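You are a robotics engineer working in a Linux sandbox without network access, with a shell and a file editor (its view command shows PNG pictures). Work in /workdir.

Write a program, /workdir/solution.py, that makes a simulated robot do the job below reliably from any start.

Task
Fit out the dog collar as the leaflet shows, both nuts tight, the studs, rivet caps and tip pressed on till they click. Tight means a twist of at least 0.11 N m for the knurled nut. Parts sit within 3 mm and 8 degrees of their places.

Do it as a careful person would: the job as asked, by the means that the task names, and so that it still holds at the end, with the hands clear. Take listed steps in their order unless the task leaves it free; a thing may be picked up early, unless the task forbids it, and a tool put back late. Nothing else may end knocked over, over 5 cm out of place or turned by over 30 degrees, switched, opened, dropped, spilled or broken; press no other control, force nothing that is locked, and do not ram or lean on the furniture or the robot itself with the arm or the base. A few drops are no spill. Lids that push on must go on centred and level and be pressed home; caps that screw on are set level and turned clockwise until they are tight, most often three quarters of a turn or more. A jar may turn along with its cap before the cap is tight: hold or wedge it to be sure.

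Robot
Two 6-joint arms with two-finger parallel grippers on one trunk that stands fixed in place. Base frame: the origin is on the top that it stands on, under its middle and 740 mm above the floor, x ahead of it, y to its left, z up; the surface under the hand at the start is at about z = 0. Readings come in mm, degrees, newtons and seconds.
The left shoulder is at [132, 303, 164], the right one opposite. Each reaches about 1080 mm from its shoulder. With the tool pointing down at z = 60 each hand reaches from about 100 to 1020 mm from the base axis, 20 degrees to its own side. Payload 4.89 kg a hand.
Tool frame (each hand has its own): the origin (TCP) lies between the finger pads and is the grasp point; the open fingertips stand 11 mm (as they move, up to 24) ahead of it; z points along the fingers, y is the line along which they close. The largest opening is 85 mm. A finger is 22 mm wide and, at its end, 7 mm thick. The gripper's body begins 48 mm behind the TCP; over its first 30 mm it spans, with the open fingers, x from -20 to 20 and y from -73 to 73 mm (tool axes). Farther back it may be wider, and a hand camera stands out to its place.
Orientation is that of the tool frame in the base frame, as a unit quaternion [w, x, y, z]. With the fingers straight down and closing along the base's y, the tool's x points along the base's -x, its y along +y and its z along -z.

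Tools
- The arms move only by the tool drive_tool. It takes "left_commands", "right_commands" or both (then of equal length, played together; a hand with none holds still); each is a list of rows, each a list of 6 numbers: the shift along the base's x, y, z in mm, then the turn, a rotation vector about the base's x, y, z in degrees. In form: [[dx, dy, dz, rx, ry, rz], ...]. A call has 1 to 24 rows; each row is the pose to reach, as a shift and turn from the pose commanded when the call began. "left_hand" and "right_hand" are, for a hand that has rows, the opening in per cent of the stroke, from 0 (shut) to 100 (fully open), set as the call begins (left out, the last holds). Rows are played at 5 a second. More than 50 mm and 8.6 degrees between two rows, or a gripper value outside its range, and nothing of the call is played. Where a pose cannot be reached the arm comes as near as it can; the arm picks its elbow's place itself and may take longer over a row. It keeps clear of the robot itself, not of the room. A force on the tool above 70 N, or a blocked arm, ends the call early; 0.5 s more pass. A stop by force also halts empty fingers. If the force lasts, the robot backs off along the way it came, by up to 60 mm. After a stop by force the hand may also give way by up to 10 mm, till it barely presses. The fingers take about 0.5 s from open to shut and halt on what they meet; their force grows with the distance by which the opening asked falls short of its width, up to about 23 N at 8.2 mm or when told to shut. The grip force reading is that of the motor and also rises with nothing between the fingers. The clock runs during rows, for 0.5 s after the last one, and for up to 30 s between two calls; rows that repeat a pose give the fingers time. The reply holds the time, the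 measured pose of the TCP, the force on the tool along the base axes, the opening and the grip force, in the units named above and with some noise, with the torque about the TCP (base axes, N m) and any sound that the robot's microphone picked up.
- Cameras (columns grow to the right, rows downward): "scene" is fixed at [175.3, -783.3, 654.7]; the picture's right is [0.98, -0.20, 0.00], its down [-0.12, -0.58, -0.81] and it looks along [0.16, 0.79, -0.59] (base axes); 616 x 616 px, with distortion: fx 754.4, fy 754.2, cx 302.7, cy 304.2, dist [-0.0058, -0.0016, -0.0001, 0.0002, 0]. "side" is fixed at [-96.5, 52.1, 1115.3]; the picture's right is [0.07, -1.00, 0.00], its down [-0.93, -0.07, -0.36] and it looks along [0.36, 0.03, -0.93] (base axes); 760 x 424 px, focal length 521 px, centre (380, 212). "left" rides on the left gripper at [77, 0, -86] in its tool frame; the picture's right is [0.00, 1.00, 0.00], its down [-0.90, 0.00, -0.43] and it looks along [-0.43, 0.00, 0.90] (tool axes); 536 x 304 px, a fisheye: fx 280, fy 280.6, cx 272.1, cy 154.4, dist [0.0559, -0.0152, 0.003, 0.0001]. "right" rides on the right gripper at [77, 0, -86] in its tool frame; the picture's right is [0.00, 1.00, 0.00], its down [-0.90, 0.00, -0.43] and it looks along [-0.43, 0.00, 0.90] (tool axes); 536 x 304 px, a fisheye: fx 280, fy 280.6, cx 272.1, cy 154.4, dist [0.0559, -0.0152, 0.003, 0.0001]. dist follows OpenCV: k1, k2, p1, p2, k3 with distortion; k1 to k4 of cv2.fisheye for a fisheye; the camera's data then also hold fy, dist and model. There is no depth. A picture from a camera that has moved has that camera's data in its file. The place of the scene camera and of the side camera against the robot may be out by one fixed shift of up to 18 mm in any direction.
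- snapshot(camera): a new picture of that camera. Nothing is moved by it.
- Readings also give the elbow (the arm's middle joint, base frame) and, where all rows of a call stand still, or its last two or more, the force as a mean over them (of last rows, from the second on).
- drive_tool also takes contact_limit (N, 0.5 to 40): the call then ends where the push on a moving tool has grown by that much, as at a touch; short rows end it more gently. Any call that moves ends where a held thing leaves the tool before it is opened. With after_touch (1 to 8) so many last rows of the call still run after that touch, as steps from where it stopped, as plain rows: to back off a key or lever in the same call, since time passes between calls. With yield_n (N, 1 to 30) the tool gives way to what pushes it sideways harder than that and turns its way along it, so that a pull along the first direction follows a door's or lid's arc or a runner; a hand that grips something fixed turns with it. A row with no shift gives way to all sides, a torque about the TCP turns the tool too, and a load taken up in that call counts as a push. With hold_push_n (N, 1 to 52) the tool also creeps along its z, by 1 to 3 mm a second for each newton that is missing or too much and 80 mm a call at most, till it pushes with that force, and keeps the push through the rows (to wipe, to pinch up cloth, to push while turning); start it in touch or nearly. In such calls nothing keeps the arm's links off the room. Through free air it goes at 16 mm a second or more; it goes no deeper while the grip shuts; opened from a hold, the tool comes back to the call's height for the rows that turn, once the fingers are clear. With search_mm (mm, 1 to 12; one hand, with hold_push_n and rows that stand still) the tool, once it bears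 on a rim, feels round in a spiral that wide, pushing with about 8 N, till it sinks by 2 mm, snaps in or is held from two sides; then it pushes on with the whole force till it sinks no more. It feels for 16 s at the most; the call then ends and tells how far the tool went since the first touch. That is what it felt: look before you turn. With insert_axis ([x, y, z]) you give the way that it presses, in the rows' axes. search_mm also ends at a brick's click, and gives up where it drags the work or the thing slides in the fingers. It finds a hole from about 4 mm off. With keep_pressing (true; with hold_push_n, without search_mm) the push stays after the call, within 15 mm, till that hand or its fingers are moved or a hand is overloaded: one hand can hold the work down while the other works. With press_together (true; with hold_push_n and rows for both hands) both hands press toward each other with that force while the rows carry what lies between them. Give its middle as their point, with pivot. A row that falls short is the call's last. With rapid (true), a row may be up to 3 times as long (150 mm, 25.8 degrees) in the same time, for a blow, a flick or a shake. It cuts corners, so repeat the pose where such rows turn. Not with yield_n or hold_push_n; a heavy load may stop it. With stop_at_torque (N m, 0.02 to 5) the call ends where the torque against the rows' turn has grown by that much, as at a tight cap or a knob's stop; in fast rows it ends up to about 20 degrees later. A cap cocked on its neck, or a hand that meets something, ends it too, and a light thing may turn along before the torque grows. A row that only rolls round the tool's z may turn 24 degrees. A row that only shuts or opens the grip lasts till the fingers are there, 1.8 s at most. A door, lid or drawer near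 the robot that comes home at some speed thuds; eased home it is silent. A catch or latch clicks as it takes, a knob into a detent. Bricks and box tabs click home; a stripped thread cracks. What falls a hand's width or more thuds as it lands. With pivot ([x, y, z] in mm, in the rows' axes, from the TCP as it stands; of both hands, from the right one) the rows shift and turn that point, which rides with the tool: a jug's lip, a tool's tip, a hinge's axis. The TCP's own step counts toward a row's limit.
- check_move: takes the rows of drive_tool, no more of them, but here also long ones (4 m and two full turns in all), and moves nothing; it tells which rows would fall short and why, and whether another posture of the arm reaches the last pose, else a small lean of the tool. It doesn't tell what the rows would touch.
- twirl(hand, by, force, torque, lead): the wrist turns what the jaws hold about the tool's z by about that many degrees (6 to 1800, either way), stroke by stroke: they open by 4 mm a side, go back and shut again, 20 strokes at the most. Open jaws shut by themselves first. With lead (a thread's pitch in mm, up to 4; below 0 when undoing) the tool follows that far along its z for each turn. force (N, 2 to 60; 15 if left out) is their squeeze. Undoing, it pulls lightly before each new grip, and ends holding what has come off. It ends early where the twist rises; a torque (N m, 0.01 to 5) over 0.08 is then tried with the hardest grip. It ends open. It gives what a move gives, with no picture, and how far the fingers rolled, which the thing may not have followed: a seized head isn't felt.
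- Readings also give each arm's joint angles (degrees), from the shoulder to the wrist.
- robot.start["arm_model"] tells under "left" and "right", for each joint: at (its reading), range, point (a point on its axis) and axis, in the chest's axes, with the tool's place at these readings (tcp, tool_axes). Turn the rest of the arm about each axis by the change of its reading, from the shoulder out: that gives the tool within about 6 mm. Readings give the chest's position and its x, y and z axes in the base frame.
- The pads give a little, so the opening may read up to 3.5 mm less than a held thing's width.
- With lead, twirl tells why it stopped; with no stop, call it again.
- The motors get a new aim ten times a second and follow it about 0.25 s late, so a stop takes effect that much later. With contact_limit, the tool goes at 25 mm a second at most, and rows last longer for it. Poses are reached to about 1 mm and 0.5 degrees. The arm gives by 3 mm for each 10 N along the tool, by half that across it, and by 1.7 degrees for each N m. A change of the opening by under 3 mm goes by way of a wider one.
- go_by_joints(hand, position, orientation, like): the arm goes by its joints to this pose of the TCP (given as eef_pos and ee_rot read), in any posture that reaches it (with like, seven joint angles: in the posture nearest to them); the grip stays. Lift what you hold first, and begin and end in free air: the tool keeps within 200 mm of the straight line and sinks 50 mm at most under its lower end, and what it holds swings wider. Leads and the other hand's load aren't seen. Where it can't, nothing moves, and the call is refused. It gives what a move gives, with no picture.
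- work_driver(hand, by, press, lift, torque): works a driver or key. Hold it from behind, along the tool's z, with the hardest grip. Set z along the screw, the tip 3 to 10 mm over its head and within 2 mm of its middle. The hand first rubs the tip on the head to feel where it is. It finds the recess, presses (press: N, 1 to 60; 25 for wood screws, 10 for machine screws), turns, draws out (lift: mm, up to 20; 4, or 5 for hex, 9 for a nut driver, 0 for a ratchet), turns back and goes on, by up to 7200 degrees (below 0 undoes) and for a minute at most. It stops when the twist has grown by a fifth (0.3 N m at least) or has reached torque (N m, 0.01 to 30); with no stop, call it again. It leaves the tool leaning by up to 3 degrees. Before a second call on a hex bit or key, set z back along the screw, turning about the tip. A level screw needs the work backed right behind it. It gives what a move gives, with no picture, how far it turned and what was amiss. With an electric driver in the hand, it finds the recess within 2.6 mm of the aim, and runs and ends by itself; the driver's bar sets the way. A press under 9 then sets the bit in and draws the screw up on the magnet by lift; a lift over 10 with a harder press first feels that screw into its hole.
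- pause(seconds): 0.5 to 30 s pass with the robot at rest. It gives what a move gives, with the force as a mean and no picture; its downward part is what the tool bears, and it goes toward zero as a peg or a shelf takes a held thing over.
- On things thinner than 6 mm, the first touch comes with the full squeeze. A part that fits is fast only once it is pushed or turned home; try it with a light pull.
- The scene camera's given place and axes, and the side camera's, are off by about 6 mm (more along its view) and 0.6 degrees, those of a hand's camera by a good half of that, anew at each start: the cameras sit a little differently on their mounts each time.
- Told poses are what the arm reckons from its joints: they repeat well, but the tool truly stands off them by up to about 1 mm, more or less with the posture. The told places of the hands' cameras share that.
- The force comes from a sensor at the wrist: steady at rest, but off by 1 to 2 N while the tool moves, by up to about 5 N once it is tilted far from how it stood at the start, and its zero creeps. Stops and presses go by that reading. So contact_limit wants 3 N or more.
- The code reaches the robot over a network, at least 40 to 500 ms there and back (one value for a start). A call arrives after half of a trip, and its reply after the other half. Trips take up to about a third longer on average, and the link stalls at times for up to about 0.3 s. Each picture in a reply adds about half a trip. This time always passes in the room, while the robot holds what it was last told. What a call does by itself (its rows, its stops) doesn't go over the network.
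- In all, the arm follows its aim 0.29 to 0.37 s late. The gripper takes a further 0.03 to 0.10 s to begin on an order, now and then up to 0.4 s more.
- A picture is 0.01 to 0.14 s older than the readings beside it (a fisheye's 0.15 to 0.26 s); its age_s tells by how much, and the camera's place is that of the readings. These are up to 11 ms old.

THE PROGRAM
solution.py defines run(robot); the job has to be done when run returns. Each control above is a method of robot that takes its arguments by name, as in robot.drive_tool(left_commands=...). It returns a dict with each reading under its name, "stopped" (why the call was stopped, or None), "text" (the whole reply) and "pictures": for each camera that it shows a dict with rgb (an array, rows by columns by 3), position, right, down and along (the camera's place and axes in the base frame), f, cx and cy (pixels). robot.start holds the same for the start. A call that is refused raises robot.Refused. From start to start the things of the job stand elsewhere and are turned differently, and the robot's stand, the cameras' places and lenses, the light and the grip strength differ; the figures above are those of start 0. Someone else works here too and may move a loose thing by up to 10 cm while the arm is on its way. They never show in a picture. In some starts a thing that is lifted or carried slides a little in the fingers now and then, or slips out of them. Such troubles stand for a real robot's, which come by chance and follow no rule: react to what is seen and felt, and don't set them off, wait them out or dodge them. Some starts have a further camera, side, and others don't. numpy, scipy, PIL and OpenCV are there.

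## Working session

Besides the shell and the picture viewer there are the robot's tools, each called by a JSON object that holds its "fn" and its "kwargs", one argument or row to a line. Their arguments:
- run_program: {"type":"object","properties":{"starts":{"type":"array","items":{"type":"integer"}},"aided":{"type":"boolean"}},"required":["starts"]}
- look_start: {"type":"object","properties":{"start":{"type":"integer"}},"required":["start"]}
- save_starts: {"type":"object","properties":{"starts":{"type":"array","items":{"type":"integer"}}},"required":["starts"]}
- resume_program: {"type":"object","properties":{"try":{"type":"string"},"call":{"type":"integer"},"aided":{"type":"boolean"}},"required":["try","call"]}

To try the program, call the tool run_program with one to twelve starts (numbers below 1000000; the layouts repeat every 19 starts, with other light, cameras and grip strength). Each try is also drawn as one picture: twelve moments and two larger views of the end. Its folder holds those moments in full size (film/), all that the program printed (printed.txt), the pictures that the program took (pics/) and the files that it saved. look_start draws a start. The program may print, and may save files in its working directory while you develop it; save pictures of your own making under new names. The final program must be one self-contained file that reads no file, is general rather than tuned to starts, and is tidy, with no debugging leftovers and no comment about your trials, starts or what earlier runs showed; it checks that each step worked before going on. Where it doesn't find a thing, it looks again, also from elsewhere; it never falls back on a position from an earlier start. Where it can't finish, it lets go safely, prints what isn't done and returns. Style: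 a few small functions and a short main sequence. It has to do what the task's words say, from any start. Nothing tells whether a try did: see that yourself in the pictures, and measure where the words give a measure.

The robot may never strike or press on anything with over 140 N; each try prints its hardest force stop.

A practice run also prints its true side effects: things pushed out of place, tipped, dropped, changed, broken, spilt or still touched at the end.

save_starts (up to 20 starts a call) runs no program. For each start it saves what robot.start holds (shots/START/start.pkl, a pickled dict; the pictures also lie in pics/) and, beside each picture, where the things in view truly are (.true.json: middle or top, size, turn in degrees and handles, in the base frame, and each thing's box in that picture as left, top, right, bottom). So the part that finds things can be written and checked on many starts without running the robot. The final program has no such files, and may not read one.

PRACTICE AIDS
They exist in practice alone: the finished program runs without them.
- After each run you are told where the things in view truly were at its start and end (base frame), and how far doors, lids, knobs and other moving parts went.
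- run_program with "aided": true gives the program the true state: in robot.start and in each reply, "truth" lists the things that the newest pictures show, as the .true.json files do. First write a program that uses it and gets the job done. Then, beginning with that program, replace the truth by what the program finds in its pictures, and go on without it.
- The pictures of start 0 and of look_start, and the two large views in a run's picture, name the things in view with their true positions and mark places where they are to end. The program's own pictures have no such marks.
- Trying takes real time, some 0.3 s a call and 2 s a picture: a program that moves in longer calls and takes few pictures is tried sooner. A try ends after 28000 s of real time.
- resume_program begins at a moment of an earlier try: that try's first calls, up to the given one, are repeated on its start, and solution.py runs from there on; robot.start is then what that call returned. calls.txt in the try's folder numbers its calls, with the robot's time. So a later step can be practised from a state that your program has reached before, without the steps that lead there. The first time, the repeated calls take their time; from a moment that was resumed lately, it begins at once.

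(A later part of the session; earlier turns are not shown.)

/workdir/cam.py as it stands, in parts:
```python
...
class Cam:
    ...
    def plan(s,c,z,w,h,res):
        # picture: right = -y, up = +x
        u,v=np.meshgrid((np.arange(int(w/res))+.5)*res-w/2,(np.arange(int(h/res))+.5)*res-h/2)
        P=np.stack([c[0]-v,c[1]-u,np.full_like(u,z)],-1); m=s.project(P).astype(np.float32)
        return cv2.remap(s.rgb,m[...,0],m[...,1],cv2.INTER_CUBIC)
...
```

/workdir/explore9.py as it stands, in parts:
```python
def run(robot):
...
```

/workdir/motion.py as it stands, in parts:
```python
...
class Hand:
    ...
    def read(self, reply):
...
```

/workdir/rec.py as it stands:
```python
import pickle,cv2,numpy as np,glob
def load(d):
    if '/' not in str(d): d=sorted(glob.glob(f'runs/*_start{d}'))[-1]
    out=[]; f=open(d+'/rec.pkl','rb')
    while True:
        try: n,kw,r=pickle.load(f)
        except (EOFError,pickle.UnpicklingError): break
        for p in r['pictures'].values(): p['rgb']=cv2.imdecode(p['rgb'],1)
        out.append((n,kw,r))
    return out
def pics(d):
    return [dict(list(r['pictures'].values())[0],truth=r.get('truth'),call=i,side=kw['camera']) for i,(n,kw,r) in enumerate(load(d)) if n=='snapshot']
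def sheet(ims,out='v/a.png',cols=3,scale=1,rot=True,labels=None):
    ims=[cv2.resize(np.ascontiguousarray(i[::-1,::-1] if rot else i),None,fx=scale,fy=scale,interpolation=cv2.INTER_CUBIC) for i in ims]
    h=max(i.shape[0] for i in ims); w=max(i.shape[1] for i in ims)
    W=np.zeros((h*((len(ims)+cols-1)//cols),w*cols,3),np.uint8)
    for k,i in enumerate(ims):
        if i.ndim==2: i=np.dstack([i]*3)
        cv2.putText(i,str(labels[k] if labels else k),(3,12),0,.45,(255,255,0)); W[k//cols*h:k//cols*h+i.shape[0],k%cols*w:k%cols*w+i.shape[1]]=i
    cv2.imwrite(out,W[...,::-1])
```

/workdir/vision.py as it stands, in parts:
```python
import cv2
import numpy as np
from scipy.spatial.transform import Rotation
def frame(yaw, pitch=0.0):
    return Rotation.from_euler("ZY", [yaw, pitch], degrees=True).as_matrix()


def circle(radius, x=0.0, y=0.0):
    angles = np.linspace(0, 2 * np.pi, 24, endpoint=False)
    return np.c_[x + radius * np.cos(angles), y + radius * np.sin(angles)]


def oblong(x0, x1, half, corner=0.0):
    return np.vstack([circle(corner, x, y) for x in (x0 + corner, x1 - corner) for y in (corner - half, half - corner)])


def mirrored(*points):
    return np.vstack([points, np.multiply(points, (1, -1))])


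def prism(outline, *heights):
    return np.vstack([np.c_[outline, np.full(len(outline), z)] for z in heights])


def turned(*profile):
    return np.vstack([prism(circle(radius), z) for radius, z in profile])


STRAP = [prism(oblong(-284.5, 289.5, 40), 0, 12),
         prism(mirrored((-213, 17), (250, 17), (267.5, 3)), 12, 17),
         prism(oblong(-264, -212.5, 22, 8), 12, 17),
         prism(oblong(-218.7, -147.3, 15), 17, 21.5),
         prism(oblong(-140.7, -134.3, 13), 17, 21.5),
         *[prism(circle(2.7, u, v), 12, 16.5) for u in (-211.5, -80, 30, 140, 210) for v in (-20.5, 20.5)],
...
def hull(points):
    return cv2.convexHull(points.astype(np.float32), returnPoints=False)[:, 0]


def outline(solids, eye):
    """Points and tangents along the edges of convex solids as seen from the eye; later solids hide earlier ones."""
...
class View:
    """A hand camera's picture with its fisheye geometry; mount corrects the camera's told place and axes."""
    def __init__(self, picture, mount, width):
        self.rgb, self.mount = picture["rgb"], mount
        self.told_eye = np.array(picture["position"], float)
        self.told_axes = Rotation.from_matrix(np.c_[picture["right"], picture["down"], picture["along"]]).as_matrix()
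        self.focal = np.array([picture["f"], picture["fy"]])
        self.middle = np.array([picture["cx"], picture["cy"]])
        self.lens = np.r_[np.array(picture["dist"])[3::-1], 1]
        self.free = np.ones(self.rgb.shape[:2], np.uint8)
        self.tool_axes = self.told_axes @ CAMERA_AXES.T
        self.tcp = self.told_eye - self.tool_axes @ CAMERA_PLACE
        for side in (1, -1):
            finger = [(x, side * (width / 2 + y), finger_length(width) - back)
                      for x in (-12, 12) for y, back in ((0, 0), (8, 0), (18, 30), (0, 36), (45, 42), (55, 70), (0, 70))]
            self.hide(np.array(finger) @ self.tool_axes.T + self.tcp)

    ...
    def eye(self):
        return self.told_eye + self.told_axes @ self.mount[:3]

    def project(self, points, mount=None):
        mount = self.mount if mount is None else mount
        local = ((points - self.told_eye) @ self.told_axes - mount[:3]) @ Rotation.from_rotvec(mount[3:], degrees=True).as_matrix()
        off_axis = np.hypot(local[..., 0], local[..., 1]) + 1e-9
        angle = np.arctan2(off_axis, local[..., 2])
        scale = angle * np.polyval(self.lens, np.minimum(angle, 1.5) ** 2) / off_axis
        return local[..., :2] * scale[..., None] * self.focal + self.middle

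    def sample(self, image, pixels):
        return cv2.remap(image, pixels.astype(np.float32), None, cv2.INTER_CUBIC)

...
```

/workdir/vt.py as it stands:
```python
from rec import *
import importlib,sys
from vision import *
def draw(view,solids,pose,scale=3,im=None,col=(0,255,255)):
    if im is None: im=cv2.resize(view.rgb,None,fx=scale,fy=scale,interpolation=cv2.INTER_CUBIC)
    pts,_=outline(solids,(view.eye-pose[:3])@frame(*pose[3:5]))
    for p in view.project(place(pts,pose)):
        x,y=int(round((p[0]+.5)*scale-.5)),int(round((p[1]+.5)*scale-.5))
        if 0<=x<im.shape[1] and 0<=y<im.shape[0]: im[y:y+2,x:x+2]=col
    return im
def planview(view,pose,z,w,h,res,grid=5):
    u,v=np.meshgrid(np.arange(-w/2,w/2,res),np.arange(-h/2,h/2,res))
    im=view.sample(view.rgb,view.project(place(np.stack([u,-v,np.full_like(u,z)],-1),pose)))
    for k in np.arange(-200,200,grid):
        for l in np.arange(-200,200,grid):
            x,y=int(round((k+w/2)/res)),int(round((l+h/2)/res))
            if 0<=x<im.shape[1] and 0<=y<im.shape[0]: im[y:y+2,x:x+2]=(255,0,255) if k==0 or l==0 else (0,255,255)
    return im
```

```bash
cd /workdir && cat > kinds.py <<'E'


@dataclass(eq=False)
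class Kind:
    """A kind of part. Its origin is the middle of its underside (of the tip: under its dome), x runs along it."""
    name: str
    face: list            # outlines seen from above, holes included
    level: float          # their height over the origin
    solids: list          # convex solids whose edges show close up
    colour: str
    width: float = 0.0    # between the fingers
    period: float = 0.0   # turn after which it looks the same; 0 if round
    rests: tuple = (0.0,)  # heights at which its origin may lie
    lean: float = 0.0     # its pitch as it lies loose
    grip: tuple = (0.0, 0.0, 2.0)  # where the fingertips go


def flat_kind(name, face, level, colour, **more):
    return Kind(name, face, level, [prism(outline, level) for outline in face], colour, **more)


def stone(colour):
    dome = turned(*[(6.1 * np.cos(a), 7.8 + 5.0 * np.sin(a)) for a in np.linspace(0, 1.5, 6)])
    return Kind(colour + " stud", [circle(6.1)], 9.5, [turned((7.3, 0), (7.3, 7.4)), dome], colour, 14.6)


def d_shape(radius):
    arc = [(-4.5 + radius * np.sin(a), radius * np.cos(a)) for a in np.radians(np.arange(0, 91, 18))]
    return mirrored((4.5 - radius, radius), *arc)


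TIP_FACE = mirrored((-14, 19), (1.7, 19), (20.2, 4), (21.6, 0.5))
JIG = Kind("strap", [mirrored((-264, 17), (250, 17), (267.5, 3)), oblong(-218.7, -147.3, 15)], 15, STRAP, "leather", period=360)
BUCKLE = flat_kind("buckle", [oblong(-19.5, 19.5, 22, 4), oblong(-14.5, 14.5, 17)], 2.5, "brass",
                   width=44, period=180, rests=(13, 0), grip=(0, 0, -3))
RING = flat_kind("lead ring", [d_shape(22), d_shape(17)], 2.5, "brass",
                 width=44, period=360, rests=(13, 0), grip=(-6, 0, -3))
TAB = flat_kind("cover tab", [oblong(-48, 48, 15.5, 6), circle(3, -22), circle(3, 22)], 5, "leather",
                width=31, period=180, rests=(13, 0), grip=(0, 0, -1))
PLATE = flat_kind("name plate", [oblong(-42, 42, 12, 7), circle(2.8, -32), circle(2.8, 32)], 3, "steel",
                  width=24, period=180, rests=(13, 0), grip=(0, 0, -1.5))
NUT = Kind("knurled nut", [circle(9)], 8, [turned((9, 0), (9, 8), (5.7, 9.3)), turned((9, 8))], "brass", 18)
CAP = Kind("rivet cap", [circle(6)], 7, [turned((5.9, 0), (5.9, 7.2), (4.2, 9.1)), turned((5.9, 7.2))], "brass", 12)
CONE = Kind("cone stud", [circle(7)], 8, [turned((7, 0), (7, 7.3)), turned((7, 7.3), (1, 18))], "steel", 14)
RED, TEAL = stone("red"), stone("teal")
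TIP = Kind("strap tip", [TIP_FACE], 2.7, [prism(TIP_FACE, 0, 2.7), prism(TIP_FACE, 2.7), turned((5.2, 2.7), (5.2, 5.6))],
           "brass", width=38, period=360, rests=(4,), lean=11, grip=(-5, 0, -1.5))


def ramp(value, zero, one):
    return np.clip((value - zero) / (one - zero), 0, 1)


def materials(rgb):
    """How much each pixel looks like the table and like each material, from 0 to 1."""
    light = np.log(cv2.GaussianBlur(rgb.astype(np.float32), (0, 0), 0.6) + 4)
    warm, cool = light[..., 0] - light[..., 1], light[..., 2] - light[..., 1]
    green = (warm < -0.08) & (cool < -0.08)
    if green.sum() > 1000:
        warm, cool = warm - np.median(warm[green]) - 0.22, cool - np.median(cool[green]) - 0.25
    teal = ramp(warm, -0.35, -0.7) * ramp(cool, -0.3, -0.15)
    return {"table": ramp(warm, -0.02, -0.1) * (1 - teal), "teal": teal, "red": ramp(warm, 0.4, 0.9),
            "brass": ramp(warm - cool, 0.3, 0.6) * ramp(warm, -0.1, 0) * ramp(warm, 0.6, 0.4),
            "leather": ramp(warm, 0.2, 0.38),
            "steel": ramp(np.hypot(warm, cool), 0.3, 0.12)}


def edge_field(rgb):
    """Direction of the edges as a doubled angle, with a length near 1 where an edge is clear."""
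    light = np.log(cv2.GaussianBlur(rgb.astype(np.float32), (0, 0), 0.8) + 25)
    light -= 0.5 * light.mean(2, keepdims=True)
    dx, dy = cv2.Sobel(light, -1, 1, 0) / 8, cv2.Sobel(light, -1, 0, 1) / 8
    field = np.dstack([(dx * dx - dy * dy).sum(2), (2 * dx * dy).sum(2)])
    return field / ((dx * dx + dy * dy).sum(2, keepdims=True) + 0.02 ** 2)


def stencil(kind, yaw, scale):
    """The kind's face, the band round it and its edge field, as drawn in a plan."""
    half = int((np.linalg.norm(kind.face[0], axis=1).max() + 8) / scale)
    fine = np.zeros((8 * half + 4,) * 2, np.uint8)
    shapes = [outline[hull(outline)] @ frame(yaw)[:2, :2].T for outline in kind.face]
    cv2.fillPoly(fine, [np.int32(16 * (4 * shape / scale + 4 * half + 1.5)) for shape in shapes], 255, shift=4)
    away = cv2.distanceTransform(255 - fine, cv2.DIST_L2, 3) * scale / 4
    face, band = (cv2.resize(np.float32(part), None, fx=0.25, fy=0.25, interpolation=cv2.INTER_AREA)
                  for part in (fine > 0, (away > 3) & (away < 7)))
    dx, dy = cv2.Sobel(face, -1, 1, 0), cv2.Sobel(face, -1, 0, 1)
    return face / face.sum(), band / band.sum(), np.dstack([dx * dx - dy * dy, 2 * dx * dy]) / (dx * dx + dy * dy).sum()


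def sightings(view, kind, rest, count=4):
    """The likeliest (score, pose) pairs of this kind in the view, if its origin lies at this height."""
    level = rest + kind.level
    size = np.linalg.norm(kind.face[0], axis=1).max()
    scale = max((view.eye[2] - level) / 280, size / 70)
    ahead = view.told_axes[:, 2]
    middle = view.eye[:2] + ahead[:2] * (view.eye[2] - level) / max(-ahead[2], 0.8)
    marks = np.arange(-1, 1, scale / (view.eye[2] - level + size)) * (view.eye[2] - level + size)
    x, y = np.meshgrid(middle[0] + marks, middle[1] + marks)
    pixels = view.project(np.dstack([x, y, np.full_like(x, level)]))
    shown = cv2.erode(view.sample(view.free, pixels), np.ones((5, 5)))
    field = edge_field(view.sample(view.rgb, pixels)) * shown[..., None]
    inner = view.sample(view.materials[kind.colour], pixels) * shown
    outer = (view.sample(view.materials["table"], pixels) if not kind.period else 1 - inner) * shown
    best, best_yaw = np.zeros(x.shape, np.float32), np.zeros(x.shape)
    for yaw in np.arange(0, kind.period or 1, np.degrees(2.5 * scale / size)):
        face, band, edges = stencil(kind, yaw, scale)
        match = sum(cv2.filter2D(field[..., k], -1, edges[..., k], borderType=0) for k in (0, 1))
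        score = (np.maximum(match, 0) + 0.2) * (cv2.filter2D(inner, -1, face, borderType=0) + 0.2) * cv2.filter2D(outer, -1, band, borderType=0) / 1.44
        best_yaw[score > best] = yaw
        best = np.maximum(best, score)
    found = []
    for _ in range(count):
        peak = np.unravel_index(best.argmax(), best.shape)
        found.append((best[peak], np.array([x[peak], y[peak], rest, best_yaw[peak], kind.lean])))
        best[np.hypot(x - x[peak], y - y[peak]) < 14] = 0
    return found
E
python - <<'E'
s=open('/workdir/vision.py').read()
s=s.replace('import cv2\n','from dataclasses import dataclass\n\nimport cv2\n',1)
s=s.replace('''        self.free = np.ones(''','''        self.materials = materials(self.rgb)
        self.free = np.ones(''')
open('/workdir/vision.py','w').write(s+open('/workdir/kinds.py').read())
E
rm kinds.py
cat > t_survey.py <<'E'
from vt import *
import time,json,collections
np.set_printoptions(precision=2,suppress=True,linewidth=170)
def truth(s):
    T={}
    for f in glob.glob(f'shots/{s%19}/pics/*.true.json'):
        j=json.load(open(f))
        for t in (j if isinstance(j,list) else j.get('things',j)): T[(t['name'],tuple(t['centre']))]=t
    return list(T.values())
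def test(run,kinds,npics=9):
    s=int(run.split('start')[1]); P=pics(run)[:npics]; V=[View(p,np.zeros(6),85) for p in P]; T=truth(s)+[t for p in P for t in p['truth'] or [] if t['name']=='collar strap'][:1]
    for kind in kinds:
        t0=time.time(); S=sorted([(sc,pose,i) for i,v in enumerate(V) for sc,pose in sightings(v,kind,kind.rests[0])],key=lambda a:-a[0]); U=[]
        for sc,pose,i in S:
            if all(np.hypot(*(pose-u[1])[:2])>18 for u in U): U.append((sc,pose,i))
        o=[]
        for sc,pose,i in U[:(5 if not kind.period else 3)]:
            t=min(T,key=lambda t:np.hypot(*(t['centre'][:2]-pose[:2]))); d=np.hypot(*(t['centre'][:2]-pose[:2]))
            o.append(f"{sc:.2f} "+(f"{t['name'][:5]}~{d:.0f}"+(f"/{(pose[3]-t['yaw']+kind.period/2)%kind.period-kind.period/2:.0f}" if kind.period else '') if d<14 else f"({pose[0]:.0f},{pose[1]:.0f})v{i}"))
        print(s,kind.name[:7].ljust(7),' | '.join(o),f'{time.time()-t0:.1f}s')
if __name__=='__main__':
    kinds=[globals()[k] for k in sys.argv[1].split(',')]
    for r in sys.argv[2:]: test(r,kinds)
E
python t_survey.py RED,TEAL,CONE,NUT,CAP runs/011_start?; python t_survey.py JIG,BUCKLE,RING,TAB,PLATE,TIP runs/011_start[56]
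```

```text
1 red stu 0.80 stone~6 | 0.74 stone~6 | 0.16 stone~5 | 0.15 rivet~8 | 0.14 rivet~6 1.0s
1 teal st 0.91 stone~5 | 0.74 stone~4 | 0.15 rivet~8 | 0.15 rivet~7 | 0.15 stone~4 1.0s
1 cone st 0.55 (231,660)v3 | 0.43 cone ~5 | 0.43 cone ~1 | 0.40 (331,617)v3 | 0.37 (338,343)v2 1.0s
1 knurled 0.84 knurl~5 | 0.72 knurl~5 | 0.41 rivet~8 | 0.38 (312,566)v3 | 0.37 rivet~4 1.0s
1 rivet c 0.82 rivet~6 | 0.76 rivet~6 | 0.53 knurl~6 | 0.45 knurl~5 | 0.36 (234,589)v4 1.0s
2 red stu 0.77 stone~2 | 0.74 stone~2 | 0.16 stone~1 | 0.16 rivet~5 | 0.15 stone~3 1.0s
2 teal st 0.89 stone~1 | 0.82 stone~3 | 0.18 (275,638)v4 | 0.16 rivet~5 | 0.15 stone~2 1.0s
2 cone st 0.52 (280,556)v3 | 0.50 cone ~7 | 0.41 cone ~3 | 0.36 (90,-466)v8 | 0.36 (-30,18)v7 1.0s
2 knurled 0.94 knurl~4 | 0.86 knurl~2 | 0.50 rivet~6 | 0.45 rivet~3 | 0.42 (283,425)v2 1.1s
2 rivet c 0.85 rivet~5 | 0.77 rivet~2 | 0.57 knurl~2 | 0.50 knurl~8 | 0.44 (283,426)v2 1.0s
3 red stu 0.66 stone~4 | 0.56 stone~3 | 0.16 stone~6 | 0.16 stone~4 | 0.15 rivet~5 1.0s
3 teal st 0.89 stone~4 | 0.88 stone~6 | 0.15 rivet~5 | 0.15 rivet~3 | 0.14 stone~3 1.0s
3 cone st 0.52 (288,656)v3 | 0.41 cone ~4 | 0.35 cone ~3 | 0.35 knurl~3 | 0.33 (28,27)v6 1.0s
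3 knurled 0.96 knurl~3 | 0.80 knurl~3 | 0.46 rivet~3 | 0.36 (291,584)v3 | 0.36 (367,565)v3 1.0s
3 rivet c 0.68 rivet~4 | 0.55 rivet~5 | 0.48 knurl~3 | 0.44 (291,585)v3 | 0.44 knurl~6 1.0s
4 red stu 0.81 stone~3 | 0.80 stone~7 | 0.16 stone~3 | 0.15 rivet~4 | 0.15 stone~6 1.0s
4 teal st 0.91 stone~3 | 0.79 stone~6 | 0.34 (271,579)v3 | 0.16 stone~3 | 0.15 rivet~4 1.0s
4 cone st 0.82 (283,629)v3 | 0.54 cone ~10 | 0.50 cone ~2 | 0.44 (284,452)v3 | 0.36 (267,-150)v1 1.0s
4 knurled 0.89 knurl~7 | 0.84 knurl~4 | 0.52 rivet~6 | 0.39 (365,366)v2 | 0.38 rivet~5 1.0s
4 rivet c 0.89 rivet~7 | 0.59 rivet~7 | 0.47 knurl~5 | 0.44 knurl~5 | 0.43 (288,391)v2 1.0s
5 red stu 0.80 stone~0 | 0.74 stone~4 | 0.15 stone~2 | 0.15 stone~3 | 0.15 rivet~2 1.0s
5 teal st 0.89 stone~3 | 0.88 stone~2 | 0.59 (631,-363)v0 | 0.28 (644,-442)v0 | 0.15 stone~3 1.0s
5 cone st 0.52 cone ~1 | 0.50 cone ~1 | 0.41 (185,659)v3 | 0.36 (292,-249)v1 | 0.35 (-18,12)v7 1.0s
5 knurled 0.74 knurl~2 | 0.73 knurl~5 | 0.52 rivet~3 | 0.43 rivet~8 | 0.41 (265,565)v4 1.0s
5 rivet c 0.67 rivet~1 | 0.64 rivet~4 | 0.45 knurl~1 | 0.44 knurl~4 | 0.34 (186,587)v4 1.0s
6 red stu 0.67 stone~2 | 0.66 stone~2 | 0.15 rivet~1 | 0.15 stone~4 | 0.15 stone~4 1.0s
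6 teal st 0.80 stone~3 | 0.75 stone~4 | 0.15 rivet~1 | 0.15 stone~2 | 0.14 rivet~4 1.0s
6 cone st 0.79 (282,533)v3 | 0.64 (285,605)v4 | 0.57 (282,364)v2 | 0.55 cone ~3 | 0.49 (-22,18)v7 1.0s
6 knurled 0.90 knurl~3 | 0.68 knurl~3 | 0.52 rivet~1 | 0.40 (292,229)v6 | 0.38 (290,210)v6 1.0s
6 rivet c 0.80 rivet~2 | 0.57 rivet~0 | 0.51 (355,269)v4 | 0.47 knurl~5 | 0.36 knurl~4 1.0s
5 strap   0.70 colla~1/0 | 0.56 (295,-52)v2 | 0.51 (294,-78)v1 29.3s
5 buckle  0.47 buckl~3/-0 | 0.26 (216,110)v6 | 0.26 (166,286)v5 17.4s
5 lead ri 0.41 lead ~0/3 | 0.31 buckl~13/90 | 0.31 strap~13/-1 34.0s
5 cover t 0.82 cover~3/0 | 0.55 (296,-157)v1 | 0.50 (296,-132)v1 31.6s
5 name pl 0.87 name ~5/-1 | 0.43 (428,-466)v1 | 0.42 (420,-418)v1 20.8s
5 strap t 0.87 strap~5/0 | 0.41 (190,573)v4 | 0.40 (191,510)v4 23.5s
6 strap   0.45 (394,-387)v0 | 0.43 (394,-356)v0 | 0.43 (394,-406)v0 30.4s
6 buckle  0.41 buckl~5/1 | 0.31 (284,-94)v2 | 0.30 lead ~3/7 17.2s
6 lead ri 0.44 strap~2/-1 | 0.43 lead ~3/1 | 0.34 (288,-151)v6 34.3s
6 cover t 0.89 cover~1/-1 | 0.36 (288,-92)v6 | 0.32 (393,-297)v0 33.1s
6 name pl 0.91 name ~4/1 | 0.40 (232,-139)v5 | 0.37 (228,-92)v0 21.6s
6 strap t 0.89 strap~5/-1 | 0.41 (439,210)v3 | 0.41 (289,669)v3 23.6s
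```

```bash
cd /workdir && ls -la && cat motion.py
```

```text
total 156
drwxr-xr-x  7 agent agent  4096 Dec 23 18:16 .
drwxr-xr-x 22 root  root   4096 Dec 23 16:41 ..
-rw-r--r--  1 agent agent  1369 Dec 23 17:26 ba.pkl
-rw-r--r--  1 agent agent  5669 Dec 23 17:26 ba.py
-rw-r--r--  1 agent agent  1369 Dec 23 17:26 ba2.pkl
-rw-r--r--  1 agent agent  3317 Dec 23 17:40 base.py
-rw-r--r--  1 agent agent  4528 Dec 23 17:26 cam.py
-rw-r--r--  1 agent agent  2132 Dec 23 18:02 debug.py
-rw-r--r--  1 agent agent  1108 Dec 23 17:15 explore1.py
-rw-r--r--  1 agent agent  1253 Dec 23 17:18 explore2.py
-rw-r--r--  1 agent agent  1412 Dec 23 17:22 explore3.py
-rw-r--r--  1 agent agent  1536 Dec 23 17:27 explore4.py
-rw-r--r--  1 agent agent  2101 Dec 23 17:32 explore5.py
-rw-r--r--  1 agent agent  1532 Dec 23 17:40 explore6.py
-rw-r--r--  1 agent agent  3896 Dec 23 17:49 explore7.py
-rw-r--r--  1 agent agent   472 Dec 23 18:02 explore8.py
-rw-r--r--  1 agent agent  1872 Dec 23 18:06 explore9.py
-rw-r--r--  1 agent agent  3486 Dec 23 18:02 motion.py
-rw-r--r--  1 agent agent   362 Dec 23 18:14 mounts.pkl
drwxr-xr-x  2 agent agent  4096 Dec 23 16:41 pics
-rw-r--r--  1 agent agent  1131 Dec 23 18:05 rec.py
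drwxr-xr-x 21 agent agent  4096 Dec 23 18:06 runs
-rw-r--r--  1 agent agent  2908 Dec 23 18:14 shapefit.py
drwxr-xr-x 24 agent agent  4096 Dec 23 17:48 shots
-rw-r--r--  1 agent agent  7490 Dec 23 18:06 solution.py
drwxr-xr-x  3 agent agent  4096 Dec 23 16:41 start0
-rw-r--r--  1 agent agent   256 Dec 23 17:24 t1.py
-rw-r--r--  1 agent agent  1431 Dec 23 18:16 t_survey.py
-rw-r--r--  1 agent agent   587 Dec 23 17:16 tile.py
drwxr-xr-x  2 agent agent  4096 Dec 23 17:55 v
-rw-r--r--  1 agent agent 14655 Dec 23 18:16 vision.py
-rw-r--r--  1 agent agent   961 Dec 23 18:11 vt.py
import cv2
import numpy as np
from scipy.spatial.transform import Rotation

LANE_X = 310.0


def attitude(yaw, pitch=0.0):
    """Tool axes with the fingers down, pitched about their closing line, then turned about z."""
    return Rotation.from_euler("ZY", [yaw, 180 + pitch], degrees=True).as_matrix()


class Hand:
    """One arm. A pose is (x, y, z, yaw, pitch), with the yaw counted through whole turns."""

    def __init__(self, robot, side):
        self.robot, self.side = robot, side
        self.sign = 1 if side == "left" else -1
        self.base = np.array(robot.start["arm_model"][side]["point"][0][:2])
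        self.read(robot.start)

    def read(self, reply):
        w, x, y, z = reply[self.side + "_ee_rot"]
        self.axes = Rotation.from_quat([x, y, z, w]).as_matrix()
        joints = reply[self.side + "_joint angles"]
        rough = self.sign * (joints[6] - joints[0])
        yaw = np.degrees(np.arctan2(-self.axes[0, 1], self.axes[1, 1]))
        pitch = np.degrees(np.arctan2(self.axes[2, 0], -self.axes[2, 2]))
        self.pose = np.r_[reply[self.side + "_eef_pos"], rough + (yaw - rough + 180) % 360 - 180, pitch]
        self.width = reply[self.side + "_width"]
        self.push = reply[self.side + "_force"][2]
        self.twist = reply[self.side + "_moment"][2]
        return reply

    def drive(self, rows, width=None, **options):
        options[self.side + "_commands"] = np.round(rows, 3).tolist()
        if width is not None:
            options[self.side + "_hand"] = min(100.0, width / 0.85)
        return self.read(self.robot.drive_tool(**options))

    def rows(self, poses):
        turns = [Rotation.from_matrix(attitude(*pose[3:]) @ self.axes.T) for pose in poses]
        return [np.r_[pose[:3] - self.pose[:3], turn.as_rotvec(degrees=True)] for pose, turn in zip(poses, turns)]

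    def steps(self, way, mm, degrees):
        poses, last = [], self.pose
        for pose in np.array(way, float):
            change = pose - last
            count = np.ceil(max(np.linalg.norm(change[:3]) / mm, np.hypot(*change[3:]) / degrees, 1))
            poses += list(np.linspace(last, pose, int(count) + 1)[1:])
            last = pose
        return poses

    def glide(self, way, width=None, mm=45, **options):
        poses = self.steps(way, mm, 7.2)
        poses.append(poses[-1])
        for first in range(0, len(poses), 24):
            reply = self.drive(self.rows(poses[first:first + 24]), width, **options)
            if reply["stopped"]:
                break
        return reply

    def check(self, way):
        rows = np.round(self.rows(self.steps(way, 1000, 60)), 3).tolist()
        return self.robot.check_move(**{self.side + "_commands": rows})["text"]

    def look(self):
        return self.robot.snapshot(camera=self.side)["pictures"][self.side]

    def park(self):
        offset = self.pose[:2] - self.base
        radius, bearing = np.hypot(*offset), np.degrees(np.arctan2(offset[1], offset[0]))
        self.glide([np.r_[self.pose[:2], max(self.pose[2], 340), self.pose[3:]]])
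        way = []
        for t in np.linspace(1 / 6, 1, 6):
            angle = np.radians(bearing + (-128 * self.sign - bearing) * t)
            r, z = np.interp(t, [0, 0.5], [radius, 220]), np.interp(t, [0, 0.5], [self.pose[2], 540])
            way.append([*(self.base + r * np.array([np.cos(angle), np.sin(angle)])), z,
                        self.pose[3] + (-90 * self.sign - self.pose[3]) * t, 0])
        self.glide(way)
```

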